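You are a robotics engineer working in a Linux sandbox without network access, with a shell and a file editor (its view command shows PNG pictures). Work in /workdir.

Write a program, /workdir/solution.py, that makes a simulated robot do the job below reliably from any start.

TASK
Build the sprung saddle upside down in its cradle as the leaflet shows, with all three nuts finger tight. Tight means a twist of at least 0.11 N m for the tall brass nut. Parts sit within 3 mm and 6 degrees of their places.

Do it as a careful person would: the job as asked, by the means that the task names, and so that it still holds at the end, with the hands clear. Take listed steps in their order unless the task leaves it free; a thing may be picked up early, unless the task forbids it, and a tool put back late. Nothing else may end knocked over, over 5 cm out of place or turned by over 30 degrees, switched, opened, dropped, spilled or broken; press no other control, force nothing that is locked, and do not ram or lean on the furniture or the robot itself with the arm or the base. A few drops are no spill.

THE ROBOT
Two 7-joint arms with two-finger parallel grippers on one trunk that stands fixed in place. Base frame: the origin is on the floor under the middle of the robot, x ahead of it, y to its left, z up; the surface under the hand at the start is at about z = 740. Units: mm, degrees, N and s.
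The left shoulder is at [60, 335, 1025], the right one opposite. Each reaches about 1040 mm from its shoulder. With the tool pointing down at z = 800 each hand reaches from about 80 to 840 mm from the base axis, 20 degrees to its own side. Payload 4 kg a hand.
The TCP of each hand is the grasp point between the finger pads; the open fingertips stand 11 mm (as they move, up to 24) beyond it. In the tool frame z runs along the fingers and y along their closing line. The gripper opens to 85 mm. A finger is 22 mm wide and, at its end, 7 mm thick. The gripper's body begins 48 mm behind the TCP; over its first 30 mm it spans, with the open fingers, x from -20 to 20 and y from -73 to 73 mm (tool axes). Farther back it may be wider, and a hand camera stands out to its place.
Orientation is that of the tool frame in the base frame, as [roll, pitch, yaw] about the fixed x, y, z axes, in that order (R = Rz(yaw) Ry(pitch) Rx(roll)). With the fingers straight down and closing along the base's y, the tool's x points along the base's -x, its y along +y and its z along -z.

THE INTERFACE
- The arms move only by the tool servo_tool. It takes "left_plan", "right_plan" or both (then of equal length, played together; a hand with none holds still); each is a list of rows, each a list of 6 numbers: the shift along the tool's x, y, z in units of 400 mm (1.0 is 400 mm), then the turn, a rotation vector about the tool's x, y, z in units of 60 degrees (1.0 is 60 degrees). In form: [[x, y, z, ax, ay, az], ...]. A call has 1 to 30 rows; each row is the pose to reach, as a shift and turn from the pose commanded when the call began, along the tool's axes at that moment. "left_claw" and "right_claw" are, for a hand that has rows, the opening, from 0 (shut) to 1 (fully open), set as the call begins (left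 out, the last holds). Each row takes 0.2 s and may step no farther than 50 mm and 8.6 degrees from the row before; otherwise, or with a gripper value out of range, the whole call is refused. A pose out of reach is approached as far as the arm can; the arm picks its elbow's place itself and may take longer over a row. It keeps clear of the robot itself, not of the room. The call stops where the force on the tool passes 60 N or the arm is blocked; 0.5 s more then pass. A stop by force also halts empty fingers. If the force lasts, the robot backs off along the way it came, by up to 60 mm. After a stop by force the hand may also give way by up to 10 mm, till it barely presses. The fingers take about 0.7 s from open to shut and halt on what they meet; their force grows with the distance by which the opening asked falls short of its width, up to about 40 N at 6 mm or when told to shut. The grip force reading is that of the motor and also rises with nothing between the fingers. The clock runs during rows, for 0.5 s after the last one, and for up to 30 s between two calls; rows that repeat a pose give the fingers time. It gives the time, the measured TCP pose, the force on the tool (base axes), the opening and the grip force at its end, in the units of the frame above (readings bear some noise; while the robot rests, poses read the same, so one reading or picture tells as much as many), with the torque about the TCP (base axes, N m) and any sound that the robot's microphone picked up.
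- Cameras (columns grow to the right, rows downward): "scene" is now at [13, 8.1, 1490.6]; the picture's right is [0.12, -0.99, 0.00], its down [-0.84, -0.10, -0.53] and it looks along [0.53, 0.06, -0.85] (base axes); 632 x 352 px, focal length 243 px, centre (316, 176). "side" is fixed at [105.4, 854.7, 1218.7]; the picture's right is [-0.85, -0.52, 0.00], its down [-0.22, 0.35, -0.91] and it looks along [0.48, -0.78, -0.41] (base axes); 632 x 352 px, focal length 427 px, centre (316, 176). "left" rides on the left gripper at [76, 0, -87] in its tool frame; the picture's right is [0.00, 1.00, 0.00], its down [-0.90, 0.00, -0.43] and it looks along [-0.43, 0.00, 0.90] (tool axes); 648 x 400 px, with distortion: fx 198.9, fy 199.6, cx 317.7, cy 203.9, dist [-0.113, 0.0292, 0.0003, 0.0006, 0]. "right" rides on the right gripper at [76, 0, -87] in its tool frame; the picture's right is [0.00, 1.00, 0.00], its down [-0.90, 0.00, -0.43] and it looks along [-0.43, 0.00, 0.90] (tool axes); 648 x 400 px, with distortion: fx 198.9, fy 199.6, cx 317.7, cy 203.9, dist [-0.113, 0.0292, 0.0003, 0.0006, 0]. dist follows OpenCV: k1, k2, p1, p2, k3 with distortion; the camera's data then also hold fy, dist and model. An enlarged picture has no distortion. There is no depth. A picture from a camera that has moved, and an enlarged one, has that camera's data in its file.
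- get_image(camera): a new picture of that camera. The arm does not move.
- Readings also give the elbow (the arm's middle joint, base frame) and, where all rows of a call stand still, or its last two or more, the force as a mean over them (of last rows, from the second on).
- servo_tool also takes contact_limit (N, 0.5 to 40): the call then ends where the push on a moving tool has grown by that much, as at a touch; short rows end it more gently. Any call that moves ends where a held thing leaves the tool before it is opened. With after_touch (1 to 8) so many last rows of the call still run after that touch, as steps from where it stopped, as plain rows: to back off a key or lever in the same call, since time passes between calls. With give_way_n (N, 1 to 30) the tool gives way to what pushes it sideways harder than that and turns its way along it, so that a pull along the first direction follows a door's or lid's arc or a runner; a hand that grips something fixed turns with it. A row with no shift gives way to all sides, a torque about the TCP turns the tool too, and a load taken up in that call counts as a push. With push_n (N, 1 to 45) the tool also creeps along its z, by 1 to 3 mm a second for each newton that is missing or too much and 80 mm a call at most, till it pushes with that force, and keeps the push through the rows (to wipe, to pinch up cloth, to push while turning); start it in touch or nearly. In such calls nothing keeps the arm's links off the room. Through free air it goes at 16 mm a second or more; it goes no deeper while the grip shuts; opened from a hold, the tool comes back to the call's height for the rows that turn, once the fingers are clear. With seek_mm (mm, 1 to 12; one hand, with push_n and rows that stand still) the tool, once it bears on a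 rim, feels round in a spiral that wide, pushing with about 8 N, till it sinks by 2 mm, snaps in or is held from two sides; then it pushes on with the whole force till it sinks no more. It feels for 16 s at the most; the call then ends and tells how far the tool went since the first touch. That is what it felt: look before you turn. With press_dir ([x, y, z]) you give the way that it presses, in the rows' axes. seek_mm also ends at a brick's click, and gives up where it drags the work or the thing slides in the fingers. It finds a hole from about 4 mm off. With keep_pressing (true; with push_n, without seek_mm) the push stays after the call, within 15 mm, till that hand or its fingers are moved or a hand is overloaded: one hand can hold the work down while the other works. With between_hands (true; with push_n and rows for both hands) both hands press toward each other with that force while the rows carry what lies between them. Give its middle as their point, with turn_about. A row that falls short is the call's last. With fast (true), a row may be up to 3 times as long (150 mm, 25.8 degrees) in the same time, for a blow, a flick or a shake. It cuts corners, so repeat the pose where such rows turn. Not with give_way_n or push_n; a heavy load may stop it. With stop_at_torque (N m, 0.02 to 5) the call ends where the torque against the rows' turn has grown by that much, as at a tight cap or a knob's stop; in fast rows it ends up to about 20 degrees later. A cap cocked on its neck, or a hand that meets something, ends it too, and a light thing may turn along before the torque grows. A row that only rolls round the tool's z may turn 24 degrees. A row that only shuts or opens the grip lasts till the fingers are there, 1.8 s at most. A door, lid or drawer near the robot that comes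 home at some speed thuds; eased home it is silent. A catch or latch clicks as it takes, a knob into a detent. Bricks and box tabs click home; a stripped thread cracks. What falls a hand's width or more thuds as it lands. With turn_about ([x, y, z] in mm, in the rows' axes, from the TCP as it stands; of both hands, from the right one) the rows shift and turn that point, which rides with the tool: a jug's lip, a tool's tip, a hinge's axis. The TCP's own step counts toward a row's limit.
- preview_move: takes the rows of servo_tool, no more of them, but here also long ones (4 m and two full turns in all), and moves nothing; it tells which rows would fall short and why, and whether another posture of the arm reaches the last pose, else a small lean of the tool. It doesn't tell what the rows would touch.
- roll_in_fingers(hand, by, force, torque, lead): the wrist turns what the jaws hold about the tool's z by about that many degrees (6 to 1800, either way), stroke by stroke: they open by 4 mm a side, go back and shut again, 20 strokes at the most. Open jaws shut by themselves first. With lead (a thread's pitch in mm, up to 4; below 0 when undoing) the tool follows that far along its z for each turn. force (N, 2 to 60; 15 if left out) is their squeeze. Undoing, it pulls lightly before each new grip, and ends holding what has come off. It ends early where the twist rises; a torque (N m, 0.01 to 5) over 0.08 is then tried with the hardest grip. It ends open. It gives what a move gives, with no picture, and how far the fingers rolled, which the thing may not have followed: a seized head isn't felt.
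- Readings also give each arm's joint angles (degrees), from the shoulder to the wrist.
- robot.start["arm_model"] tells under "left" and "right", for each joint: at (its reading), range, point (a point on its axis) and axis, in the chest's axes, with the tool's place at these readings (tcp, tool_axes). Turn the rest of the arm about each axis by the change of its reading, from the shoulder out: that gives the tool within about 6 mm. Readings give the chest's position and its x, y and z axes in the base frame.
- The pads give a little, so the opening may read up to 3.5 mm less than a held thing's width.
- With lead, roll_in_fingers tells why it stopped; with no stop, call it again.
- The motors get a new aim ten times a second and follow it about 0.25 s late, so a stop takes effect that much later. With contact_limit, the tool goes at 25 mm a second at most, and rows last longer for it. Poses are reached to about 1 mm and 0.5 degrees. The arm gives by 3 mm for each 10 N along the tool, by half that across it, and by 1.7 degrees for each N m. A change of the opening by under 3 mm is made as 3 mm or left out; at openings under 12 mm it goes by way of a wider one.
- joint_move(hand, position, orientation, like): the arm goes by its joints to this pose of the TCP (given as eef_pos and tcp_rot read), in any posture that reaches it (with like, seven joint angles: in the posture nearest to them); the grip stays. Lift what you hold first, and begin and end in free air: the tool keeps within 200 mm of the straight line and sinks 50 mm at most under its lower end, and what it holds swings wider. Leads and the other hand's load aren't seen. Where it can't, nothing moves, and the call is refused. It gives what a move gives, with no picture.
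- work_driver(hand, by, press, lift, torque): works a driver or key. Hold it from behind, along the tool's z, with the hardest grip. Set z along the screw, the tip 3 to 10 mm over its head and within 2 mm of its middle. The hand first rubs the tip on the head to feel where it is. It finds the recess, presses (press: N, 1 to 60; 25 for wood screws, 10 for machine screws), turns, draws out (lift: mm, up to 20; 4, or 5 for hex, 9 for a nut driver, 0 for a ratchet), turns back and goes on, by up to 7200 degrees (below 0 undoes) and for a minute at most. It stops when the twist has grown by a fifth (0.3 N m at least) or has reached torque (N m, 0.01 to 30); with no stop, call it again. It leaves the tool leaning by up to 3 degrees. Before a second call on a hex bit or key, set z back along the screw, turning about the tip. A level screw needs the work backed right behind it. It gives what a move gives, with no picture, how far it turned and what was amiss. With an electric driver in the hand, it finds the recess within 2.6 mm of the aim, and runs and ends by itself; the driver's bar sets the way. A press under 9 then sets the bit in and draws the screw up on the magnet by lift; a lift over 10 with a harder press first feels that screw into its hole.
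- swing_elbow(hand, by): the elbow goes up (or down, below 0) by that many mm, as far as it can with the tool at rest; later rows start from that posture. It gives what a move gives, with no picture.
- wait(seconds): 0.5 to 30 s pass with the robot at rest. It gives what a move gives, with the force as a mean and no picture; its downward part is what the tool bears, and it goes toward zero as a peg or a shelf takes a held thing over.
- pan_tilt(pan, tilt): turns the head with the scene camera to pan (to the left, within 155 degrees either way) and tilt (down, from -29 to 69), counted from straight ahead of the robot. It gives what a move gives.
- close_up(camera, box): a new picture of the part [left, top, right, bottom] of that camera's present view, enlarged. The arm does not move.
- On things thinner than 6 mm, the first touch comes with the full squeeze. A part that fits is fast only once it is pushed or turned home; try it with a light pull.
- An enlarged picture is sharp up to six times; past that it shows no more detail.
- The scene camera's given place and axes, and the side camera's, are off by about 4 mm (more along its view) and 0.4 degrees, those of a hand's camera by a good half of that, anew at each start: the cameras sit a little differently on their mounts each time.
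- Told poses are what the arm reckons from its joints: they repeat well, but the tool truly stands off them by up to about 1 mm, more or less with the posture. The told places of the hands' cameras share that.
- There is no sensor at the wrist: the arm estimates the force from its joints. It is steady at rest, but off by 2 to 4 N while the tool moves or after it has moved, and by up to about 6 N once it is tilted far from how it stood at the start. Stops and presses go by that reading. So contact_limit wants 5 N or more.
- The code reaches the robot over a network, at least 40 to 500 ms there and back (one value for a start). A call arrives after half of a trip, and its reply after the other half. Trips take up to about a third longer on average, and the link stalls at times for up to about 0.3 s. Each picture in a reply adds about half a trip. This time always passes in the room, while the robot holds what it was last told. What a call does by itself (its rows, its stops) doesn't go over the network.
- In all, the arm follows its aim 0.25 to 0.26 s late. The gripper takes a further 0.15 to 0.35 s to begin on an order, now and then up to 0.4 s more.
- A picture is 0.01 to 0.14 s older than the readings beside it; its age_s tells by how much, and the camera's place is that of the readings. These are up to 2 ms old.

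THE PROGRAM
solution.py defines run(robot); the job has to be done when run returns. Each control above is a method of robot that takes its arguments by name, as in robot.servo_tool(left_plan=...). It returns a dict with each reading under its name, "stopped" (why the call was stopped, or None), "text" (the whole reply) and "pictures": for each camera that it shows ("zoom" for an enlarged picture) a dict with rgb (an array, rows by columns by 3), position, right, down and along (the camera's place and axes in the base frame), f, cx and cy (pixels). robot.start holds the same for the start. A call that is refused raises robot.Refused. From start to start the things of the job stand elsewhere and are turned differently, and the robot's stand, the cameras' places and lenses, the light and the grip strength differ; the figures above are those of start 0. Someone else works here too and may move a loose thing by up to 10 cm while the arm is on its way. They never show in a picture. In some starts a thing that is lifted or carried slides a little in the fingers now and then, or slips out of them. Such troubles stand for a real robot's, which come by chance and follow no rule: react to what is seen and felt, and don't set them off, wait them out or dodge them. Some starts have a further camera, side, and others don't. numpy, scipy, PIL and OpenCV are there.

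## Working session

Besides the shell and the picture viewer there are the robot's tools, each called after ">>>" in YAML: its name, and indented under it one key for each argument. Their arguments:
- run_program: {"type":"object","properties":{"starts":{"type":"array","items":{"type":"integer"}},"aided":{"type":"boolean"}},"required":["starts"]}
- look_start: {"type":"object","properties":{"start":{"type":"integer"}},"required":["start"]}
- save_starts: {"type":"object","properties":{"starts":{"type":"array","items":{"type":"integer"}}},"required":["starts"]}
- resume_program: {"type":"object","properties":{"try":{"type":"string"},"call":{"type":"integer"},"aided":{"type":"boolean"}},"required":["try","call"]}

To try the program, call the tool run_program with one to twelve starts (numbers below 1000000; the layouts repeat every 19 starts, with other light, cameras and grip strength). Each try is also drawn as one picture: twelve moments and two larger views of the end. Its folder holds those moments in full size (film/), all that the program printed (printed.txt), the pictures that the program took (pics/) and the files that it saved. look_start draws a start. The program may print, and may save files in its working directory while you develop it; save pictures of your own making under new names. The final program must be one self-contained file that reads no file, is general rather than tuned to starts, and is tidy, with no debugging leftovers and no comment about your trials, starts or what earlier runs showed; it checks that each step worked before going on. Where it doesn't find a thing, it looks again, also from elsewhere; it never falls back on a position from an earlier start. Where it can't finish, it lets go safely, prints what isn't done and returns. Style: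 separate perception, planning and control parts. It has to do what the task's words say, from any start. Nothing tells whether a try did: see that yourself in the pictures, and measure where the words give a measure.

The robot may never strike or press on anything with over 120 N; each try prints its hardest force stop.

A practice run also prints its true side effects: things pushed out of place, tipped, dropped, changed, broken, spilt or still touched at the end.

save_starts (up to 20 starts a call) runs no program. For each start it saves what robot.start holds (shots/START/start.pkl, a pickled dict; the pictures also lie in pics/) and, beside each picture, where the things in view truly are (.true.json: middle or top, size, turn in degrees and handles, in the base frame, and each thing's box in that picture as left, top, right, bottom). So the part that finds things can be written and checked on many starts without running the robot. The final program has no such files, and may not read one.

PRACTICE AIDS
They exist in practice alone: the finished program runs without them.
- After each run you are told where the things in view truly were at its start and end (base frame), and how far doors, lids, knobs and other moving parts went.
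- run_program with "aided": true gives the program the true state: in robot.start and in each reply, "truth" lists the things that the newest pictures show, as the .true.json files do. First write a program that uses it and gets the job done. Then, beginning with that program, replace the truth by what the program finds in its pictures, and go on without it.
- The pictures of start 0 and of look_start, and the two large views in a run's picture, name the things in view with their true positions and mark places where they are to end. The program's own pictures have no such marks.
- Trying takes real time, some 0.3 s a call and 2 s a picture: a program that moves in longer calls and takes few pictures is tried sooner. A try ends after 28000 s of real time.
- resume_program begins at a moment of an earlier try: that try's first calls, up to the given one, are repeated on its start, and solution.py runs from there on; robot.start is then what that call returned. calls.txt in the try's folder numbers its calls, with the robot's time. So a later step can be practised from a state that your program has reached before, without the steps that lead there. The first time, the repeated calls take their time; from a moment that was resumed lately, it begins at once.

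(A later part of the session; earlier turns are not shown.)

```bash
cd /workdir; sed -n 98,145p src/b_models.py; cat src/e_plan.py
```

```text
             [Grip(50, (x, 0, 3.4), (10, 6, 3), (0, 180)) for x in (-78, -60, -102)], [11.5 * Y, OVERTURNED], 76, 360)
BRACKET = Kind("reflector bracket", "red", [Ring(22.8, HOLE, 0, 3, (-55, 0)), Ring(22.8, HOLE, 0, 3, (55, 0)),
                                            box((-46.8, 46.8), (-11.5, 3.9), (0, 3)),
                                            box((-25.8, 25.8), (-6.5, -1.6), (3, 34)),
                                            box((-23.3, 23.3), (-11.8, -6.5), (7.3, 32.4))],
               [Grip(10, (0, -6.7, 22), (10,), (0, 180)), Grip(51.6, (0, -4, 21), (6, 3), (90, 270), spare=True),
                by_ends(34, (5, 2.5), (0, -4, 17)), Grip(15.4, (0, -3.8, 1.5), (4,), (0, 180), spare=True)],
               [UPRIGHT, LYING, -112 * X, OVERTURNED], 22, 360)

# The job board's frame has its origin in the middle of its top; the saddle's nose points along y.
TABLE_HEIGHT, BOARD_THICKNESS = 740.0, 9.0
TABLE = box((-200, 600), (-700, 700), (-60, -BOARD_THICKNESS))
WALLS = [box((-600, 800), (side * 740, side * 900), (-60, 900)) for side in (1, -1)]
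SLAB = box((-150, 150), (-410, 410), (-BOARD_THICKNESS, 0))
RESTS = [(SEAT, pose((30, -210, 16))), (SEAT, pose((100, -210, 16))),
         (CAP, pose((30, -285, 15.5))), (CAP, pose((100, -285, 15.5))),
         (FRAME, pose((63, 245, 44))), (BRACKET, pose((-20, 385, 12)))]
PEDESTALS = [Ring(20, 0, 0, height, (x, y)) for x, y, height in (
    (30, -210, 12), (100, -210, 12), (30, -285, 12), (100, -285, 12),
    (63, 190, 44), (63, 300, 44), (-113, 245, 13), (-75, 385, 12), (35, 385, 12))]
CRADLE = [box(xs, ys, (0, 32)) for xs, ys in (
    ((0, 60), (-144, -132)), ((-86, -74), (-95, -61)), ((134, 146), (-95, -61)),
    ((-8, 4), (77, 101)), ((56, 68), (77, 101)), ((15, 45), (131, 143)))]
DECK = 39.6


def mirrored(half):
    return [(30 + x, y) for x, y in half] + [(30 - x, y) for x, y in reversed(half)]


SHELL = [Prism(mirrored([(38, -130), (75, -119), (98, -101), (102.5, -78), (99, -60), (44, 8)]), 0, DECK),
         Prism(mirrored([(44, 8), (27, 58)]), 0, DECK),
         Prism(mirrored([(27, 58), (22, 112), (12, 130)]), 0, DECK)]
DECK_TOP = [Prism(solid.corners[:, :2], DECK - 0.1, DECK) for solid in SHELL]
RIVETS = [Ring(5.5, 0, DECK + 0.3, DECK + 0.4, at) for at in (
    (-11.8, -117.5), (36.4, -119.1), (84.1, -113.7), (120.3, -86.5), (105.2, -42.5), (74.1, -5.5), (53.9, 38.0),
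    (44.9, 85.4), (23.5, 119.2), (14.0, 72.8), (2.1, 26.0), (-22.3, -15.1), (-52.1, -53.1), (-55.8, -98.2))]
STUD_TIPS = np.array([(-25, -78, 108.7), (85, -78, 108.7), (30, 98, 74.8)])
STUDS = [Ring(8, 0, DECK, z, (x, y)) for x, y, z in STUD_TIPS]


def stud_end(x=0.0, y=0.0, z=0.0):
    """The bright, threaded end of a stud."""
    return [Ring(6, 0, z - 0.05, z, (x, y)), Ring(7.9, 0, z - 12, z - 2, (x, y))]


LANDMARKS = RIVETS + [solid for tip in STUD_TIPS for solid in stud_end(*tip)]
BOARD_OUTLINE = [SLAB, *SHELL, *CRADLE]
# ======================================================================================
# Planning: what an arm can reach, and what the gripper must keep clear of
# ======================================================================================

SHOULDERS = {"left": np.array([60.0, 335.0, 1025.0]), "right": np.array([60.0, -335.0, 1025.0])}
UPPER_ARM, FOREARM, WRIST_TO_TCP = 421.0, 314.5, 310.0
PARKED_JOINTS = [0, 0, 0, 90, 0, 90, 0]
POINTING_DOWN = np.diag([1.0, -1.0, -1.0])


def attitude(yaw, pitch=0.0):
    """The tool pointing down with its camera toward yaw; pitch leans the wrist toward the camera."""
    return turn(Z, yaw) @ turn(Y, pitch) @ POINTING_DOWN


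def parking(side):
    """Where a hand waits, out of the way of the other one and of the head's view."""
    place = np.array([370, math.copysign(410, SHOULDERS[side][1]), 1130])
    return pose(place, attitude(heading(place - SHOULDERS[side])))


def wrist_of(tool):
    return tool[:3, 3] - WRIST_TO_TCP * tool[:3, 2]


def backed(tool, distance):
    return shifted(tool, -distance * tool[:3, 2])


def signed_angle(a, b, axis):
    return math.degrees(math.atan2(cross(a, b) @ axis, a @ b))


def posture(side, tool):
    """With the elbow up: shoulder-to-wrist distance, forearm roll, wrist bend and wrist roll."""
    to_wrist = wrist_of(tool) - SHOULDERS[side]
    reach = np.linalg.norm(to_wrist)
    across = unit(cross(Z, to_wrist))
    cosine = (UPPER_ARM ** 2 + reach ** 2 - FOREARM ** 2) / (2 * UPPER_ARM * reach)
    elbow = turn(across, -math.degrees(math.acos(min(1.0, cosine)))) @ unit(to_wrist) * UPPER_ARM
    forearm = unit(to_wrist - elbow)
    hinge = unit(cross(forearm, tool[:3, 2]))
    return (reach, signed_angle(across, hinge, forearm), angle(forearm, tool[:3, 2]),
            signed_angle(hinge, -tool[:3, 1], -tool[:3, 2]))


def strain(side, tool):
    """How near a pose is to the arm's limits: 0 is easy, infinity is out of reach."""
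    reach, forearm_roll, bend, roll = posture(side, tool)
    across = heading(wrist_of(tool) - SHOULDERS[side]) * (1 if side == "right" else -1)
    if not (262 < reach < 724 and 10 < bend < 110 and abs(forearm_roll) < 100 and abs(roll) < 150 and across < 66):
        return math.inf
    return (max(0, across - 45) / 8 + max(0, reach - 680) / 15 + max(0, 300 - reach) / 20 + max(0, 22 - bend) / 10 + max(0, bend - 95) / 10
            + max(0, abs(roll) - 100) / 30 + abs(roll) / 400 + max(0, abs(forearm_roll) - 50) / 40)


def lean_and_yaw(side, tool, roll=0.0):
    """Splits an attitude into a lean and a yaw, the yaw counted on from the given wrist roll."""
    lean = swing(-Z, tool[:3, 2])
    outward = heading(wrist_of(tool) - SHOULDERS[side])
    return turn_vector(lean), outward + roll + wrap(heading(lean.T @ tool[:3, 0]) - outward - roll)


def straight_path(side, start, end, stride, roll=0.0):
    """Poses a row apart from start to end; the tool turns the way that its wrist allows."""
    (lean_a, yaw_a), (lean_b, yaw_b) = lean_and_yaw(side, start, roll), lean_and_yaw(side, end)
    if abs(wrap(yaw_b - yaw_a)) < 20 and abs(roll) < 150:
        yaw_b = yaw_a + wrap(yaw_b - yaw_a)
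    shift = end[:3, 3] - start[:3, 3]
    rows = max(1, math.ceil(np.linalg.norm(shift) / stride),
               math.ceil(math.hypot(yaw_b - yaw_a, np.linalg.norm(lean_b - lean_a)) / 8))
    return [pose(start[:3, 3] + share * shift,
                 turn(lean_a + share * (lean_b - lean_a)) @ attitude(yaw_a + share * (yaw_b - yaw_a)))
            for share in np.arange(1, rows + 1) / rows]


def path_through(side, waypoints, stride, roll=0.0):
    poses = waypoints[:1]
    for waypoint in waypoints[1:]:
        poses += straight_path(side, poses[-1], waypoint, stride, roll)
        roll = 0.0
    return poses[1:]


@functools.cache
def gripper_shape(opening):
    solids = fingers(opening) + HOUSING
    return solids, np.vstack([edge_points(fingers(opening), 6), edge_points(HOUSING, 15)])


class Obstacles:
    """Tells how near the gripper comes to the bodies of a scene."""

    def __init__(self, scene, without=None):
        self.bodies = bodies = scene.bodies(without)
        self.shunned = scene.shunned
        rims = [carry(body.at, edge_points(body.solids, 5)) for body in bodies]
        self.points = np.vstack(rims)
        self.owners = np.repeat(np.arange(len(rims)), [len(rim) for rim in rims])
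        self.lows, self.highs = np.array([rim.min(0) for rim in rims]), np.array([rim.max(0) for rim in rims])
        self.margins = np.array([body.margin for body in bodies])

    def gaps(self, tool, opening, horizon, load=None):
        """The room left to each body beyond its margin, counted up to the horizon."""
        solids, points = gripper_shape(round(opening))
        points = carry(tool, points if load is None else np.vstack([points, load]))
        gaps = self.margins + horizon
        lows, highs = self.lows - gaps[:, None], self.highs + gaps[:, None]
        near = (lows < [axis.max() for axis in points.T]).all(1) & (highs > [axis.min() for axis in points.T]).all(1)
        for k in np.flatnonzero(near):
            inside = points[within(points, lows[k], highs[k])]
            if len(inside):
                gaps[k] = min(gaps[k], self.bodies[k].distance(inside).min())
        mine = near[self.owners]
        local = carry(inverse(tool), self.points[mine])
        close = within(local, np.array([-75, -90, -345]) - horizon, np.array([115, 90, 45]) + horizon)
        if close.any():
            np.minimum.at(gaps, self.owners[mine][close], Body(solids).distance(local[close]))
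        return gaps - self.margins

    def crowding(self, tool, opening, horizon=8.0):
        """0 if all bodies are beyond the horizon, infinity if one is too near."""
        gaps = self.gaps(tool, opening, horizon)
        return math.inf if gaps.min() < 0 or self.shuns(tool) else float((1 - gaps / horizon).sum())

    def shuns(self, tool):
        return any(np.linalg.norm(at[:2, 3] - tool[:2, 3]) < 45 and np.trace(at[:3, :3].T @ tool[:3, :3]) > 2.9
                   for at in self.shunned)


def routes(side, start, end, board):
    """Lists of waypoints from start to end, the shortest first."""
    def upright(tool, place):
        return pose(place, attitude(lean_and_yaw(side, tool)[1]))

    def near_side(tool, limit):
        x, y, z = carry(inverse(board), tool[:3, 3])
        return upright(tool, carry(board, (min(x, limit), y, z)))

    def round_shoulder(tool, radius):
        outward = (tool[:3, 3] - SHOULDERS[side]) * (1, 1, 0)
        return upright(tool, tool[:3, 3] - outward + radius * unit(outward))

    yield [end]
    for height in (75, 110, 165, 220, 300):
        a, b = (shifted(tool, Z * max(0, board[2, 3] + height - tool[2, 3])) for tool in (start, end))
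        yield [a, b, end]
        for via, size in ((near_side, 60), (near_side, -40), (round_shoulder, 420)):
            yield [a, via(a, size), via(b, size), b, end]
        yield [round_shoulder(a, 420), round_shoulder(b, 420), end]


def plan_route(side, start, end, roll, opening, load, scene):
    """Waypoints that take the gripper and its load from start to end, or None."""
    obstacles, comfort = Obstacles(scene), 25.0
    allowed = np.minimum(obstacles.gaps(start, opening, comfort, load), obstacles.gaps(end, opening, comfort, load))
    least = min(255, posture(side, start)[0] - 5)
    for waypoints in routes(side, start, end, scene.board):
        poses = path_through(side, [start, *waypoints], 20.0, roll)
        if all(least < posture(side, tool)[0] < 730 for tool in poses) and all(
                (obstacles.gaps(tool, opening, comfort, load) > allowed - 1).all() for tool in poses):
            return waypoints
    return None


def viewpoint(camera, target, distance, yaw, pitch, ahead, aside=0.0):
    """The tool pose from which its camera sees target so many degrees ahead (to the fingers) and aside."""
    rotation = attitude(yaw, pitch)
    ray = rotation @ unit([-math.tan(math.radians(ahead)), math.tan(math.radians(aside)), 1])
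    return pose(target - distance * ray - rotation @ camera[:3, 3], rotation)


def plan_views(side, camera, target, distance, directions, obstacles, screens=(), yaws=range(-120, 121, 30)):
    """Tool poses of one attitude that see the target past the screens, in these (ahead, aside)
    directions, and their cost."""
    outward = heading(target - SHOULDERS[side])
    patch = target + grid(14, 7) + 3 * Z
    options = []
    for yaw, pitch, farther in itertools.product(yaws, (0, -12, 12, -25, 25, -38, 38), (0, 60)):
        tools = [viewpoint(camera, target, distance + farther, outward + yaw, pitch, *direction) for direction in directions]
        cost = np.mean([strain(side, tool) for tool in tools]) + abs(pitch) / 10 + farther / 20
        if cost < math.inf and screens:
            cost += 6 * np.mean([np.any([body.hides(patch, (tool @ camera)[:3, 3]) for body in screens], 0) for tool in tools])
        options.append((cost, tools))
    for cost, tools in sorted(options, key=lambda option: option[0]):
        if cost < math.inf and all(obstacles.gaps(tool, 60, 20).min() >= 19 and not obstacles.shuns(tool) for tool in tools):
            return cost, tools
    return math.inf, None


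def raised_clear(tool, opening, load, obstacles):
    """The pose, raised as far as it takes to have room round the gripper and its load."""
    for _ in range(30):
        if obstacles.gaps(tool, opening, 8, load).min() >= 4:
            break
        tool = shifted(tool, 4 * Z)
    return tool


def way_out(tool, opening, load, obstacles):
    """The least level shift after which nothing overhangs the load."""
    for shift in sorted(grid(30, 6), key=np.linalg.norm):
        if obstacles.gaps(shifted(tool, shift + 3 * Z), opening, 4).min() > -1 and all(
                obstacles.gaps(shifted(tool, shift + rise * Z), opening, 4, load).min() > -2 for rise in (14, 26, 38)):
            return shift
    return np.zeros(3)


# ======================================================================================
# Planning: how to take a part and where to put it
# ======================================================================================

APPROACH = 55.0
STEEPEST_LEAN = 55.0
LEANS = range(-54, 55, 9)


@dataclass
class Transfer:
    """A way to move a part: the tool's poses as it takes the part and as it lets go."""
    side: str
    grip: Grip
    pick: np.ndarray
    opening: float
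    put: np.ndarray
    drop: float     # how far the part falls when it is let go
    cost: float


def grip_frame(grip, spin):
    """The frame of a grip in that of its part."""
    return pose(grip.point, turn(X, 90 * grip.endwise) @ turn(Z, spin))


def grasp(grip, pitch, bite, slide):
    """The tool's pose in the frame of a grip."""
    rotation = attitude(0, pitch)
    return pose(-rotation @ (slide, 0, fingertip(grip.width) - bite), rotation)


def grip_frames(part, grip, exact):
    """(frame, spin, cost) for each way that the pads may close on a part; unless the grasp has to
    be exact, a nut may be taken by its corners."""
    kind, ends = part.kind, [part.at]
    if kind.two_ended and not grip.endwise and part.tilt > 70:
        ends.append(part.at @ pose(rotation=turn(Y, 180)))
    for end in ends:
        spins = [(spin, 0.0) for spin in grip.spins or ()]
        if not (grip.spins and (exact or kind.keyed or grip.endwise)):
            level = heading(-end[2, :2]) if abs(end[2, 2]) < 0.995 else 0.0
            spins += [(level + spin, 1.5 * bool(grip.spins)) for spin in range(0, 360, 15)]
        for spin, cost in spins:
            frame = end @ grip_frame(grip, spin)
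            if abs(frame[2, 1]) < 0.7:
                yield frame, spin * kind.keyed, cost + 4 * abs(frame[2, 1])


def pick_options(part, sides, pitches, exact, places):
    """(least cost in all, cost, tool, the grasp's terms) for each grasp within reach, cheapest first."""
    slides = (0,) if part.kind is NUT and exact else (0, 3.5, -3.5, 7, -7, 10, -10)[:5 if exact else 7]
    options = []
    for choice, grip in enumerate(grip for grip in part.kind.grips if not (exact and grip.spare)):
        for (frame, spin, cost), pitch in itertools.product(grip_frames(part, grip, exact), pitches):
            tool = frame @ grasp(grip, pitch, grip.bites[0], 0)
            lean = angle(tool[:3, 2], -Z)
            for side, fee in sides.items() if lean <= STEEPEST_LEAN else ():
                effort = choice + cost + fee + (lean / 40) ** 2 + max(strain(side, tool), strain(side, backed(tool, APPROACH)))
                for least, _ in places(side, grip, spin, pitch)[:1] if effort < math.inf else ():
                    for (rank, bite), slide in itertools.product(enumerate(grip.bites), slides):
                        own = effort + rank + (slide / 4.5) ** 2
                        options.append((own + least, own, frame @ grasp(grip, pitch, bite, slide),
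                                        (side, grip, spin, pitch, bite, slide)))
    return sorted(options, key=lambda option: option[0])


def plan_transfer(part, sides, pitches, exact, places, obstacles):
    """The best way to take a part to one of the places; places(side, grip, spin, pitch) lists
    (cost, the grip's frame there), cheapest first."""
    @functools.cache
    def best_put(side, grip, spin, pitch, bite, slide):
        best = math.inf, None, 0
        for cost, place in places(side, grip, spin, pitch):
            if cost >= best[0]:
                break
            for drop in (0, 2, 4, 6):
                tool = shifted(place @ grasp(grip, pitch, bite, slide), Z * drop)
                crowding = obstacles.crowding(tool, grip.width)
                if crowding < math.inf:
                    total = cost + drop / 2 + crowding + obstacles.crowding(tool, grip.width + 10)
                    best = min(best, (total, tool, drop), key=lambda option: option[0])
                    break
        return best

    best, tried = None, 0
    for least, cost, tool, terms in pick_options(part, sides, pitches, exact, places):
        side, grip = terms[:2]
        if best and (least >= best.cost or tried > 40):
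            break
        if obstacles.crowding(tool, grip.width) == math.inf:
            continue
        room, opening = min((max(obstacles.crowding(backed(tool, back), grip.width + play) for back in (0, 25, APPROACH))
                             + 10 / play, grip.width + play) for play in (14, 8))
        if room < math.inf:
            put_cost, put, drop = best_put(*terms)
            tried += put_cost < math.inf
            if cost + room + put_cost < (best.cost if best else math.inf):
                best = Transfer(side, grip, tool, opening, put, drop, cost + room + put_cost)
    return best


def headroom(step):
    """How far over its place a part is clear of its studs."""
    return STUD_TIPS[step.studs[0], 2] - step.place[2, 3] + (0 if step.kind is FRAME else step.kind.depth(np.eye(3)))


def lookout(tool, step):
    """From over its place, where the hand goes to see the studs past the part."""
    aside = {FRAME: 25 * X, BRACKET: 25 * Y}.get(step.kind, (step.kind.width / 2 + 18) * X)
    return shifted(tool, 12 * Z - tool[:3, :3] @ aside * (1, 1, 0))


def plan_fitting(scene, part, step, sides):
    """A way to take the part straight to its place on the saddle, or None."""
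    kind, goal = part.kind, scene.board @ step.place
    if kind.two_ended and part.tilt > 3 and not part.perch:
        return None
    if kind is NUT:
        goal = shifted(goal, Z * (headroom(step) - 2))

    @functools.cache
    def places(side, grip, spin, pitch):
        found = []
        for yaw in [spin] if kind.keyed else range(0, 360, 15):
            frame = goal @ grip_frame(grip, yaw)
            tool = frame @ grasp(grip, pitch, grip.bites[0], 0)
            over = shifted(tool, Z * (2 if kind is NUT else headroom(step)))
            effort = max(strain(side, at) for at in (tool, shifted(over, 12 * Z), lookout(over, step)))
            found.append((effort + abs(pitch) / 5, frame))
        return sorted((place for place in found if place[0] < math.inf), key=lambda place: place[0])

    pitches = (0,) if kind is NUT else (0, 10, -10, 20, -20, 30, -30)
    return plan_transfer(part, sides, pitches, True, places, Obstacles(scene, part))


def free_spots(scene, part, step):
    """Clear spots on the board from which an arm can take a part to its place, with a cost."""
    bodies = scene.bodies(without=part)[2:]
    over = scene.board @ step.place
    spots = []
    for x, y in itertools.product(range(-110, 111, 44), range(-370, 371, 37)):
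        point = carry(scene.board, (x, y, 0))
        room = min(body.distance(point[None] + 12 * Z)[0] for body in bodies)
        onward = min(sum(strain(side, pose(at + height * Z, attitude(heading(at - SHOULDERS[side]))))
                         for at, height in ((point, 20), (point, 90), (over[:3, 3], headroom(step) + 45)))
                     for side in SHOULDERS)
        if room > part.kind.width / 2 + 25 and onward < math.inf:
            spots.append((onward + 40 / room + np.linalg.norm(point - part.at[:3, 3]) / 500, point))
    return spots


def release(kind, rotation):
    """Whether a part that is let go at this rotation falls upright, and the cost: high if it
    only lies still, infinite if it may tumble."""
    offs = [angle(rotation[2], turn(rest)[2]) if kind.keyed else abs(angle(rotation[2], Z) - np.linalg.norm(rest))
            for rest in kind.rests]
    off = min(offs[0], 180 - offs[0]) if kind.two_ended else offs[0]
    if off <= kind.topple:
        return True, off / 6
    return False, min(25 + 8 * rank + off / 6 if off < 10 else math.inf for rank, off in enumerate(offs))


def plan_standing(scene, part, step, sides):
    """A way to stand the part upright on a clear spot of the board, or at least to lay it there; or None."""
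    kind, spots = part.kind, free_spots(scene, part, step)
    obstacles, ground = Obstacles(scene, part), grounds(scene, part)[-1]

    def tool_over(spot, yaw, lean, height):
        return pose(spots[spot][1] + height * Z, attitude(yaw, lean))

    @functools.cache
    def has_room(spot, yaw, lean):
        return obstacles.crowding(tool_over(spot, yaw, lean, 34), kind.width) < math.inf

    @functools.cache
    def stations(side, lean):
        """(cost, spot, yaw) where the hand gets down to the board at this lean."""
        found = sorted((cost + (lean / 40) ** 2 + max(strain(side, tool_over(spot, yaw, lean, z)) for z in (20, 70)), spot, yaw)
                       for (spot, (cost, _)), yaw in itertools.product(enumerate(spots), range(0, 360, 30)))
        return list(itertools.islice(((cost, spot, yaw) for cost, spot, yaw in found
                                      if cost < math.inf and has_room(spot, yaw, lean)), 100))

    @functools.cache
    def open_toward(spot, yaw):
        """Whether a hand can later come in low enough from this direction to stand the part up."""
        tools = [tool_over(spot, yaw + 180, -54, 22)] + [tool_over(spot, yaw, 42, 22)] * (kind.topple < 45)
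        return any(min(strain(side, tool) + strain(side, backed(tool, APPROACH)) for side in SHOULDERS) < 5
                   and all(obstacles.crowding(backed(tool, back), 60) < math.inf for back in (0, 25, APPROACH))
                   for tool in tools)

    @functools.cache
    def places(side, grip, spin, pitch):
        frame, options, found = grip_frame(grip, spin), [], []
        for lean in LEANS:
            rotation = turn(Y, lean - pitch) @ frame[:3, :3].T
            upright, fee = release(kind, rotation)
            if fee < math.inf:
                options += [(cost + fee, spot, yaw, rotation, upright) for cost, spot, yaw in stations(side, lean)]
        for cost, spot, yaw, rotation, upright in sorted(options, key=lambda option: option[0]):
            point, rotation = spots[spot][1], turn(Z, yaw) @ rotation
            if upright or open_toward(spot, round(heading(rotation @ (0.01, 0, 1)))):
                at = pose(point - rotation @ grip.point * (1, 1, 0) + Z * kind.depth(rotation), rotation)
                if ground.level(carry(at, 1.1 * kind.rim)).max() < point[2] + 1:
                    found.append((cost, at @ frame))
            if len(found) == 30:
                break
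        return found

    return plan_transfer(part, sides, range(-180, 180, 9), False, places, obstacles)
```

```bash
cd /workdir; cat src/g_control.py
```

```text
# ======================================================================================
# Control: the arms, their grippers and the cameras
# ======================================================================================


class Hitch(Exception):
    """A move or a check did not go as planned; the step can be tried again, though not at this tool pose."""

    def __init__(self, message, tool=None):
        super().__init__(message)
        self.tool = tool


class Stuck(Exception):
    """Trying again would not help."""


class Rig:
    """The robot with its newest readings."""

    def __init__(self, robot):
        self.robot, self.readings = robot, dict(robot.start)
        self.arms = {side: Arm(self, side) for side in ("right", "left")}
        self.head = Head(self)

    def call(self, control, **arguments):
        try:
            reply = getattr(self.robot, control)(**arguments)
        except self.robot.Refused as refusal:
            raise Hitch(f"{control} was refused: {refusal}") from refusal
        self.readings.update(reply)
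        return reply

    def close_up(self, camera, at, target, radius):
        """An enlarged picture, from a camera at this pose, of at least so many mm around the target."""
        lens = self.robot.start["pictures"][camera]
        local = carry(inverse(at), target)
        flat = local[:2] / local[2]
        k1, k2 = lens.get("dist", (0, 0))[:2]
        square = flat @ flat
        pixel = lens["f"] * flat * (1 + k1 * square + k2 * square ** 2) + [lens["cx"], lens["cy"]]
        full = np.array(lens["rgb"].shape[1::-1], float)
        size = full * np.clip(2 * radius * lens["f"] * math.sqrt(1 + square) / local[2] / full[1], 1 / 6, 0.8)
        corner = np.clip(pixel - size / 2, 0, full - size)
        reply = self.call("close_up", camera=camera, box=[*map(float, corner), *map(float, corner + size)])
        return reply["pictures"]["zoom"]


class Head:
    """The camera on the head."""

    def __init__(self, rig):
        self.rig, self.mount = rig, pose()
        self.told = told_pose(rig.robot.start["pictures"]["scene"])

    def turn_to(self, pan, tilt):
        """Turns the head and gives its whole view."""
        self.rig.call("pan_tilt", pan=pan, tilt=tilt)
        picture = self.rig.call("get_image", camera="scene")["pictures"]["scene"]
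        self.told = told_pose(picture)
        return View(picture, self.told, self.mount)

    def look(self, target, radius):
        picture = self.rig.close_up("scene", self.told @ self.mount, target, radius)
        return View(picture, told_pose(picture), self.mount)


class Arm:
    """One arm with its gripper and camera."""

    def __init__(self, rig, side):
        self.rig, self.side = rig, side
        self.mount = inverse(self.at) @ told_pose(rig.robot.start["pictures"][side])
        self.aim = self.at      # the commanded pose, from which rows are counted

    def reading(self, name):
        return np.array(self.rig.readings[f"{self.side}_{name}"], float)

    @property
    def at(self):
        return pose(self.reading("eef_pos"),
                    Rotation.from_euler("xyz", self.reading("tcp_rot"), degrees=True).as_matrix())

    @property
    def opening(self):
        return float(self.reading("grip_width"))

    @property
    def roll(self):
        return self.reading("joint angles")[6] * (1 if self.side == "right" else -1)

    def look(self, target, radius):
        picture = self.rig.close_up(self.side, self.at @ self.mount, target, radius)
        return View(picture, self.at, self.mount, [Body(fingers(self.opening + 0.5), self.at)])

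    def follow(self, poses, opening=None, **options):
        """Plays poses as rows; gives the reason if the arm was stopped."""
        if opening is not None:
            options[f"{self.side}_claw"] = float(np.clip(opening / FULL_OPENING, 0, 1))
        for first in range(0, len(poses), 21):
            batch = poses[first:first + 21]
            steps = [inverse(self.aim) @ at for at in batch]
            rows = [[*map(float, step[:3, 3] / 400), *map(float, turn_vector(step[:3, :3]) / 60)] for step in steps]
            stopped = self.rig.call("servo_tool", **{f"{self.side}_plan": rows}, **options)["stopped"]
            self.aim = self.at if stopped else batch[-1]
            if stopped:
                return stopped
        return None

    def move(self, target, stride, **options):
        """Moves straight to a pose near by; gives the reason if the arm was stopped."""
        step = inverse(self.aim) @ target
        rows = math.ceil(max(np.linalg.norm(step[:3, 3]) / stride, np.linalg.norm(turn_vector(step[:3, :3])) / 6, 1))
        return self.follow([blend(self.aim, target, min(1, row / rows)) for row in range(1, rows + 2)], **options)

    def arrive(self, stopped):
        """Ends a move through free air, where the readings also correct what is believed of the aim."""
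        if stopped:
            raise Hitch(f"the {self.side} arm stopped: {stopped}")
        self.aim = blend(self.aim, self.at, 0.35 if self.error(self.aim) < 1.5 else 1.0)

    def glide(self, target, stride=15.0):
        self.arrive(self.move(target, stride))

    def fly(self, waypoints, stride=40.0, opening=None):
        poses = path_through(self.side, [self.aim, *waypoints], stride, self.roll)
        self.arrive(self.follow(poses + poses[-1:], opening))
        self.raise_elbow()

    def work(self, control, **arguments):
        """Runs a control in which the arm finds its own way."""
        reply = self.rig.call(control, **arguments)
        self.aim = self.at
        return reply

    def unwind(self):
        """Rises clear of everything and goes to the parking pose by the joints, the elbow over the shoulder."""
        home = parking(self.side)
        self.move(shifted(self.aim, Z * max(0, home[2, 3] - 20 - self.at[2, 3])), 40)
        self.work("joint_move", hand=self.side, position=home[:3, 3].tolist(), like=PARKED_JOINTS,
                  orientation=Rotation.from_matrix(home[:3, :3]).as_euler("xyz", degrees=True).tolist())

    def seek(self):
        """Feels round with the held part, pressing down lightly, until it sinks."""
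        self.work("servo_tool", **{f"{self.side}_plan": [[0.0] * 6] * 2}, push_n=8, seek_mm=3,
                  press_dir=[*map(float, -self.at[2, :3])])

    def error(self, target):
        """How far the tool is off a pose, in mm; a degree counts as 2 mm."""
        off = inverse(target) @ self.at
        return max(np.linalg.norm(off[:3, 3]), 2 * np.linalg.norm(turn_vector(off[:3, :3])))

    def settle(self, target, tolerance):
        """Comes down on a pose anew until the tool stands on it."""
        for _ in range(3):
            if self.error(target) < tolerance:
                return
            self.glide(backed(target, 4))
            self.glide(target)
        if self.error(target) > 2.5:
            raise Hitch(f"the {self.side} arm does not get to its aim", target)

    def set_opening(self, opening):
        self.follow([self.aim] * 2, opening)
        for _ in range(3):
            before = self.opening
            self.rig.call("wait", seconds=0.5)
            if abs(self.opening - before) < 0.4:
                break

    def raise_elbow(self):
        to_wrist = unit(wrist_of(self.at) - SHOULDERS[self.side])
        elbow = self.reading("elbow") - SHOULDERS[self.side]
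        if angle(np.cross(to_wrist, elbow), np.cross(to_wrist, Z)) > 18:
            self.rig.call("swing_elbow", hand=self.side, by=200)
```

```bash
cd /workdir; cat src/h_job.py
```

```text
# ======================================================================================
# The job: getting about and looking round
# ======================================================================================


class Pilot:
    """Takes the arms from pose to pose without touching anything; one works while the other waits."""

    def __init__(self, rig):
        self.rig, self.scene = rig, None
        self.working = rig.arms["right"]
        for arm in rig.arms.values():
            arm.unwind()

    def fees(self):
        """What it costs to choose each arm next."""
        return {side: float(arm is not self.working) for side, arm in self.rig.arms.items()}

    def travel(self, arm, end, opening=None, load=None):
        if arm is not self.working:
            self.park()
            self.working = arm
        route = plan_route(arm.side, arm.at, end, arm.roll, max(arm.opening, opening or 0), load, self.scene)
        if route is None:
            raise Hitch(f"the {arm.side} arm has no clear way", end)
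        arm.fly(route, 40 if load is None else 22, opening)
        if arm.error(end) > 4:
            arm.settle(end, 4)

    def park(self):
        arm = self.working
        home = parking(arm.side)
        if arm.error(home) > 20:
            with contextlib.suppress(Hitch):
                self.travel(arm, home)
        if arm.error(home) > 20 or np.abs(arm.reading("joint angles") - PARKED_JOINTS).max() > 75:
            arm.unwind()


class Scout:
    """Points the cameras and keeps the scene up to date."""

    LOOKING_OPENING = 50

    def __init__(self, pilot):
        self.pilot, self.rig, self.head = pilot, pilot.rig, pilot.rig.head
        self.scene = pilot.scene = Scene(self.find_board())
        self.scene.leaflet = find_leaflet(self.board_view(), self.scene.board).at
        for side in ("left", "right"):
            self.calibrate(self.rig.arms[side])
        pilot.park()
        view = self.board_view()
        self.head.mount = remount(view, find_board_again(view, self.scene.board, True).at, self.scene.board)
        self.scene.leaflet = find_leaflet(self.board_view(), self.scene.board).at
        self.first_views = []
        spot_parts(self.survey(), self.scene)

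    def find_board(self):
        for pan, tilt in ((0, 55), (20, 50), (-20, 50)):
            fit = find_board(self.head.turn_to(pan, tilt))
            if fit.score > 0.3:
                return fit.at
        raise Hitch("the job board is nowhere to be seen")

    def board_view(self):
        return self.head.look(carry(self.scene.board, (150, 0, 60)), 330)

    def track_board(self):
        """Finds the saddle anew if the board has been pushed."""
        self.pilot.park()
        fit = find_board_again(self.board_view(), self.scene.board, False)
        board = fit.at if fit.score > 0.45 else self.find_board()
        if np.linalg.norm(carry(board, STUD_TIPS) - carry(self.scene.board, STUD_TIPS), axis=1).max() > 4:
            self.scene.move_board(board)
            self.calibrate(self.pilot.working)

    def calibrate(self, arm):
        """Finds how a hand's camera sits, and with that the saddle's exact pose."""
        middle, views = carry(self.scene.board, (30, -20, 55)), []
        for yaws in ((-100, -70), (0, 30, -30), (100, 70), (-45, -130), (45, 130)):
            _, tools = plan_views(arm.side, arm.mount, middle, 250, [(18, 0)], Obstacles(self.scene), yaws=yaws)
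            if tools:
                self.pilot.travel(arm, tools[0], self.LOOKING_OPENING)
                views.append(arm.look(middle, 140))
            if len(views) >= 3:
                pads = arm.look(carry(arm.at, (5, 0, 5)), 45)
                pads.screens = []
                mount, _ = find_pads(pads, arm.opening)
                for view in views:
                    view.mount = mount
                mount, fit = find_saddle(views, self.scene.board, [(pads, Body(pad_edges(arm.opening), arm.at))])
                if fit.score > 0.45:
                    arm.mount = mount
                    self.scene.move_board(fit.at)
                    return
        raise Hitch(f"the {arm.side} camera does not make out the saddle")

    def hand_views(self, target, distance, directions, radius, screens=()):
        """Views of a point from the hand that gets there most easily."""
        obstacles, options = Obstacles(self.scene), []
        for side, fee in self.pilot.fees().items():
            cost, tools = plan_views(side, self.rig.arms[side].mount, target, distance, directions, obstacles, screens)
            options.append((cost + fee, side, tools))
        _, side, tools = min(options, key=lambda option: option[0])
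        arm, views = self.rig.arms[side], []
        for tool in tools or ():
            self.pilot.travel(arm, tool, self.LOOKING_OPENING)
            views.append(arm.look(target, radius))
        return views

    def survey(self):
        """Glances at the whole table with the head."""
        self.pilot.park()
        hands = [Body(gripper_shape(round(arm.opening))[0], arm.at) for arm in self.rig.arms.values()]
        tiles = itertools.product((-80, 170), (-555, -185, 185, 555))
        views = [self.head.look(carry(self.scene.board, (x, y, 10)), 125) for x, y in tiles]
        earlier = self.first_views
        self.first_views = earlier or [copy.copy(view) for view in views]
        return [Glance(view, self.scene, hands, first) for view, first in itertools.zip_longest(views, earlier)]

    def inspect(self, part):
        """Looks at a part from near by, and tells whether it is there; if not, it is struck off."""
        kind, scene = part.kind, self.scene
        screens = [Body(SHELL + CRADLE, scene.board), *scene.neighbours(part.middle, without=part)]
        views = self.hand_views(part.middle, 215 + kind.radius, [(25, 22), (5, -22)], kind.radius + 35, screens)
        fit = locate(views, scene, part) if views else Fit(part.at, 0.0)
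        found = Part(kind, fit.at)
        part.located = fit.score > kind.least_score and has_colour(views, scene, found) and scene.has_room(found, part)
        if part.located:
            part.at = fit.at
        else:
            scene.strike_off(part, mistaken=True)
        return part.located

    def search(self, kind, near):
        """Looks for a missing part: with the head, then with the hands outward from a point."""
        def follow_up(poses):
            for at in poses:
                self.scene.loose.append(Part(kind, at))
                if self.inspect(self.scene.loose[-1]):
                    return True
            return False

        scene = self.scene
        likely = [fit.at for fit in sightings(self.survey(), scene, kind)]
        underneath = centred(kind, (*near[:2], grounds(scene)[1].level(near) + 10), np.eye(3))
        if follow_up([*likely[:3], underneath, *likely[3:6]]):
            return
        spots = [carry(scene.board, (x, y, 20)) for x in (-90, 70, 230) for y in range(-560, 561, 160)]
        for spot in sorted(spots, key=lambda spot: np.linalg.norm(spot - near)):
            with contextlib.suppress(Hitch):
                glances = [Glance(view, scene, view.screens) for view in self.hand_views(spot, 300, [(12, 0)], 125)]
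                if follow_up(fit.at for fit in sightings(glances, scene, kind)[:2] if fit.score > 0.1):
                    return

    def look_at_stud(self, step):
        """The part that sits on the studs of this step, or None."""
        kind, place = step.kind, self.scene.board @ step.place
        middle, part = carry(place, kind.middle), None
        others = [Body(STUDS, self.scene.board), *self.scene.neighbours(middle)]
        for aside in (32, -32):
            for view in self.hand_views(middle, 170 + kind.radius, [(12, aside)], kind.radius + 15):
                fit = find_fitted(view, kind, place, 14, others)
                if fit.score > kind.least_score and abs(fit.at[2, 3] - place[2, 3]) < 2.5:
                    return Part(kind, fit.at, located=True)
                if fit.score > 1.3 * kind.least_score:
                    part = Part(kind, fit.at, located=True, perch=step)
        return part


# ======================================================================================
# The job: handling the parts
# ======================================================================================


class Hold:
    """A part between the fingers of an arm; its poses are in the tool frame."""

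    def __init__(self, arm, part, grip):
        self.arm, self.kind, self.grip = arm, part.kind, grip
        self.pick, self.opening = arm.at, arm.opening
        self.at = inverse(arm.at) @ part.at
        self.at[1, 3] -= carry(self.at, grip.point)[1]
        view = self.look()
        resting = self.find(view, self.at, resting=True)
        if not self.kind.keyed:
            self.at = pose(resting[:3, 3], self.at[:3, :3] if part.tilt < 2 else resting[:3, :3])
        self.seen = self.find(view, resting, resting=False)

    @property
    def load(self):
        return carry(self.at, self.kind.rim[::3])

    @property
    def kept(self):
        return abs(self.arm.opening - self.opening) < 4 and self.arm.reading("grip_force") > 10

    def look(self):
        middle = carry(self.arm.at @ self.at, (-40, 0, 0) if self.kind is FRAME else (0, 0, 0))
        return self.arm.look(middle, min(self.kind.radius + 6, 100))

    def find(self, view, expected, resting):
        fit = find_held(view, self.kind, view.carrier @ expected, self.grip, resting)
        if fit.score < 0.6 * self.kind.least_score:
            raise Hitch(f"the {self.kind.name} is not between the fingers as it should be", self.pick)
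        return inverse(view.carrier) @ fit.at

    def check(self):
        """Takes note if the part has slid in the fingers."""
        if not self.kept:
            raise Hitch(f"the {self.kind.name} has left the fingers")
        seen = self.find(self.look(), self.seen, resting=False)
        slide = seen @ inverse(self.seen)
        sight = unit(self.load - self.arm.mount[:3, 3])
        if np.linalg.norm(np.cross(carry(slide, self.load) - self.load, sight), axis=1).max() > 0.7 + self.kind.radius / 100:
            self.at, self.seen = slide @ self.at, seen


class Fitter:
    """Takes parts up, and stands them on the board or fits them on their studs."""

    def __init__(self, pilot):
        self.pilot, self.rig, self.scene = pilot, pilot.rig, pilot.scene
        self.hold = None

    def reach(self, part, plan):
        """Brings the open fingers round a part."""
        arm, kind = self.rig.arms[plan.side], part.kind
        self.pilot.travel(arm, backed(plan.pick, APPROACH), plan.opening)
        fit = find_again(arm.look(part.middle, kind.radius + 8), part, self.scene.neighbours(part.middle, without=part))
        part.located = False
        if fit.score < kind.least_score:
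            raise Hitch(f"the {kind.name} is no longer where it was", plan.pick)
        if plan.grip.spins or part.tilt > 2:
            pick = fit.at @ inverse(part.at) @ plan.pick
        else:
            pick = shifted(plan.pick, fit.at[:3, 3] - part.at[:3, 3])
        part.at = fit.at
        arm.glide(backed(pick, 22))
        arm.settle(backed(pick, 22), 0.9)
        if arm.move(pick, 5, contact_limit=10) and arm.error(pick) > 2:
            raise Hitch(f"the fingers met something on their way to the {kind.name}", pick)
        return arm

    def take(self, part, plan):
        arm = self.reach(part, plan)
        arm.set_opening(0)
        closed = -4 < arm.opening - plan.grip.width < 3
        self.scene.strike_off(part, mistaken=not closed)
        if not closed:
            raise Hitch(f"the fingers did not close on the {part.kind.name}", plan.pick)
        self.hold = hold = Hold(arm, part, plan.grip)
        obstacles = Obstacles(self.scene)
        aside = np.zeros(3) if part.perch else way_out(arm.aim, hold.opening, hold.load, obstacles)
        free = shifted(arm.aim, aside + 3 * Z)
        for stage in [free] * bool(aside.any()) + [raised_clear(shifted(free, 27 * Z), hold.opening, hold.load, obstacles)]:
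            if arm.move(stage, 6, contact_limit=18):
                raise Hitch(f"the {part.kind.name} does not come up with the hand", plan.pick if hold.kept else None)
        return hold

    def let_go(self, rise):
        arm, width = self.hold.arm, self.hold.grip.width
        self.hold = None
        arm.set_opening(width + 10)
        arm.glide(backed(arm.aim, 25))
        arm.glide(shifted(arm.aim, rise * Z))

    def stand(self, part, plan):
        """Moves a part to a clear spot of the board."""
        hold = self.take(part, plan)
        self.pilot.travel(hold.arm, shifted(plan.put, 30 * Z), load=hold.load)
        hold.check()
        lowest = carry(plan.put, hold.load)[:, 2].min()
        hold.arm.move(shifted(plan.put, Z * max(0, self.scene.board[2, 3] - lowest)), 5, contact_limit=8)
        self.scene.loose.append(Part(part.kind, hold.arm.at @ hold.at))
        self.let_go(30)

    def bring_over(self, hold, step, put):
        """Brings the held part just over its studs; gives the tool's pose with the part in its place."""
        arm, scene = hold.arm, self.scene
        obstacles = Obstacles(scene)
        post = raised_clear(lookout(put, step), hold.opening, hold.load, obstacles)
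        self.pilot.travel(arm, post, load=hold.load)
        hold.check()
        tips = carry(scene.board, STUD_TIPS[list(step.studs[:2])])
        others = [Body(hold.kind.hull or hold.kind.solids, arm.at @ hold.at), *scene.neighbours(tips.mean(0))]
        fit = find_studs([arm.look(tip - 5 * Z, 20) for tip in tips], scene.board, step.studs[:2], others)
        if fit.score < 0.3:
            raise Hitch("the studs are not where they were", post)
        scene.move_board(fit.at)
        goal = scene.board @ step.place
        if not hold.kind.keyed:
            now = (arm.at @ hold.at)[:3, :3]
            goal = pose(goal[:3, 3], swing(now[:, 2] * np.sign(now[2, 2]), Z) @ now)
        put = goal @ inverse(hold.at)
        over = shifted(put, Z * (headroom(step) + 3))
        arm.glide(shifted(over, Z * max(6, post[2, 3] - over[2, 3])))
        arm.glide(over)
        arm.settle(over, 0.7)
        return put

    def lower(self, hold, end, press, stride, slack):
        """Slides the held part down its stud, to within the slack of the end; where it catches, it is felt into the hole."""
        arm = hold.arm
        for attempt in range(4):
            arm.move(shifted(end, -press * Z), stride, contact_limit=10)
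            if not hold.kept:
                raise Hitch(f"the {hold.kind.name} has left the fingers")
            if arm.at[2, 3] < end[2, 3] + (slack if attempt else 1.7):
                return
            arm.seek()
            end = shifted(end, (arm.at[:3, 3] - end[:3, 3]) * (1, 1, 0))
        raise Hitch(f"the {hold.kind.name} does not go down its stud")

    def fit(self, part, step, plan):
        if step.kind is NUT and part.perch:
            arm = self.reach(part, plan)
            self.scene.strike_off(part)
            self.screw(arm, step)
            return
        hold = self.take(part, plan)
        rise = 2 if step.kind is NUT else headroom(step)
        put = self.bring_over(hold, step, shifted(plan.put, Z * (rise - plan.drop)))
        if step.kind is NUT:
            self.lower(hold, shifted(put, Z * (headroom(step) - 2.5)), 1.5, 1, 1.7)
            self.hold = None
            self.screw(hold.arm, step)
        else:
            self.lower(hold, shifted(put, Z * plan.drop), 0 if plan.drop else 2, 4, 6)
            self.let_go(headroom(step))

    def screw(self, arm, step):
        """Runs down the nut that sits on a stud, until two rolls in a row end at the tightening torque."""
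        place = self.scene.board @ step.place
        others = self.scene.neighbours(place[:3, 3])
        lowest = place[2, 3] - 1.2 + fingertip(NUT.width)
        turns, tight = float(np.clip((arm.at[2, 3] - lowest) / THREAD_PITCH, 0.5, 2)), 0
        for _ in range(12):
            reply = arm.work("roll_in_fingers", hand=arm.side, by=360 * turns, lead=THREAD_PITCH, torque=TIGHTENING_TORQUE)
            tight = tight + 1 if any(sign in (reply["stopped"] or "") for sign in ("twist", "too hard")) else 0
            if arm.opening < NUT.width + 5:
                arm.set_opening(NUT.width + 8)
            fit = find_fitted(arm.look(place[:3, 3] + 3 * Z, 22), NUT, place, 11, others)
            gap = fit.at[2, 3] - place[2, 3]
            if fit.score < NUT.least_score or tight == 2:
                break
            turns = 0.5 if tight else float(np.clip(gap / THREAD_PITCH + 0.8, 1.0, 2.5))
            height = lowest + max(turns * THREAD_PITCH, gap - 2)
            arm.glide(pose((*place[:2, 3], height), swing(arm.at[:3, 2], -Z) @ arm.at[:3, :3]))
        arm.glide(shifted(arm.aim, 45 * Z))
        if tight < 2:
            raise Hitch("the nut does not get tight")

    def back_off(self):
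        """Frees the working hand; a part that it still holds is set down, if possible where it was taken."""
        arm, hold = self.pilot.working, self.hold
        if hold and hold.kept and arm.error(hold.pick) > 25:
            here, there = (raised_clear(tool, hold.opening, hold.load, Obstacles(self.scene)) for tool in (arm.at, hold.pick))
            if not arm.move(here, 6, contact_limit=18):
                with contextlib.suppress(Hitch):
                    self.pilot.travel(arm, there, load=hold.load)
        if hold and hold.kept:
            arm.move(shifted(arm.aim, Z * (hold.pick[2, 3] - arm.aim[2, 3])), 5, contact_limit=8)
            self.let_go(30)
        else:
            self.hold = None
            arm.set_opening(max(arm.opening + 8, hold.opening + 8 if hold else 0))
            arm.move(backed(arm.aim, 40), 15)


# ======================================================================================
# The job: step by step through the leaflet
# ======================================================================================

THREAD_PITCH, TIGHTENING_TORQUE = 1.25, 0.2


class Builder:
    """Works through the steps, and takes stock anew whenever one goes wrong."""

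    MOST_TRIES = 30

    def __init__(self, pilot, todo):
        self.pilot, self.todo = pilot, todo
        self.scout = Scout(pilot)
        self.scene, self.fitter = pilot.scene, Fitter(pilot)
        self.last_seen = carry(self.scene.board, (0, -300, 0))

    def build(self):
        tries, trouble = collections.Counter(), None
        while self.todo:
            step = self.todo[0]
            tries[step] += 1
            if tries[step] > self.MOST_TRIES:
                raise Stuck(f"the {step} has failed too often")
            try:
                trouble = self.recover(trouble) if trouble else self.advance(step)
            except Hitch as hitch:
                print(f"{step}: {hitch}")
                trouble = hitch

    def advance(self, step):
        """Fits a part of the step's kind, or first does what is needed to get at one."""
        scene = self.scene
        if scene.missing(step.kind):
            self.find_missing(step.kind)
        if step not in self.todo:
            return
        parts = sorted(scene.parts(step.kind), key=lambda part: (not part.perch, -round(part.middle[2] / 5)))
        if not parts:
            raise Stuck(f"no {step.kind.name} is to be found")
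        near = [other for other in scene.loose if other not in parts and any(scene.near(other, part) for part in parts)]
        if not all(part.located or self.scout.inspect(part) for part in parts + near):
            return
        for part in parts:
            if plan := plan_fitting(scene, part, part.perch or step, self.pilot.fees()):
                return self.fit(part, part.perch or step, plan)
        for part in parts + near:
            if not (part.perch and part.kind is NUT) and (plan := plan_standing(scene, part, step, self.pilot.fees())):
                return self.fitter.stand(part, plan)
        scene.shunned.clear()
        for part in parts:
            scene.strike_off(part, mistaken=True)
        raise Hitch(f"the fingers cannot get at the {step.kind.name}")

    def fit(self, part, step, plan):
        self.fitter.fit(part, step, plan)
        seen = self.scout.look_at_stud(step)
        if not seen or seen.perch:
            raise Hitch(f"the {step.kind.name} is not seen in its place")
        self.tick_off(step)

    def tick_off(self, step):
        self.todo.remove(step)
        self.scene.fitted.append(Part(step.kind, self.scene.board @ step.place, located=True))
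        self.scene.shunned.clear()

    def find_missing(self, kind):
        """Looks for a part on the studs near which it was last seen, then on the table, then on the other studs."""
        def far(step):
            return np.linalg.norm((scene.board @ step.place)[:2, 3] - self.last_seen[:2]) > 65 + kind.radius

        def look_at(steps):
            for step in steps:
                part = self.scout.look_at_stud(step) if scene.missing(kind) else None
                if part and (part.perch or kind is NUT):
                    sunk = max(0, (scene.board @ step.place)[2, 3] - part.at[2, 3])
                    scene.loose.append(Part(kind, shifted(part.at, sunk * Z), located=True, perch=step))
                elif part:
                    self.tick_off(step)

        scene = self.scene
        bare = [step for step in self.todo if step.kind is kind and all(part.perch is not step for part in scene.loose)]
        look_at(itertools.filterfalse(far, bare))
        if scene.missing(kind):
            self.scout.search(kind, self.last_seen)
        look_at(filter(far, bare))

    def recover(self, hitch):
        """Frees the hand, and looks whether the board is still where it was."""
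        scene = self.scene
        if hitch.tool is not None:
            scene.shunned.append(hitch.tool)
        self.fitter.back_off()
        self.last_seen = self.pilot.working.at[:3, 3]
        for part in [part for part in scene.loose if part.perch]:
            scene.strike_off(part)
            self.last_seen = part.middle
        self.scout.track_board()

    def leave(self):
        """Lets go of what is still held, and takes the hands away."""
        with contextlib.suppress(Hitch):
            if self.todo:
                self.fitter.back_off()
        with contextlib.suppress(Hitch):
            self.pilot.park()


def run(robot):
    todo, builder = list(STEPS), None
    try:
        builder = Builder(Pilot(Rig(robot)), todo)
        builder.build()
    except (Hitch, Stuck) as trouble:
        print(f"Giving up: {trouble}")
    if builder:
        builder.leave()
    print("Not done: " + "; ".join(map(str, todo)) if todo else "The saddle is built and its three nuts are tight.")
```

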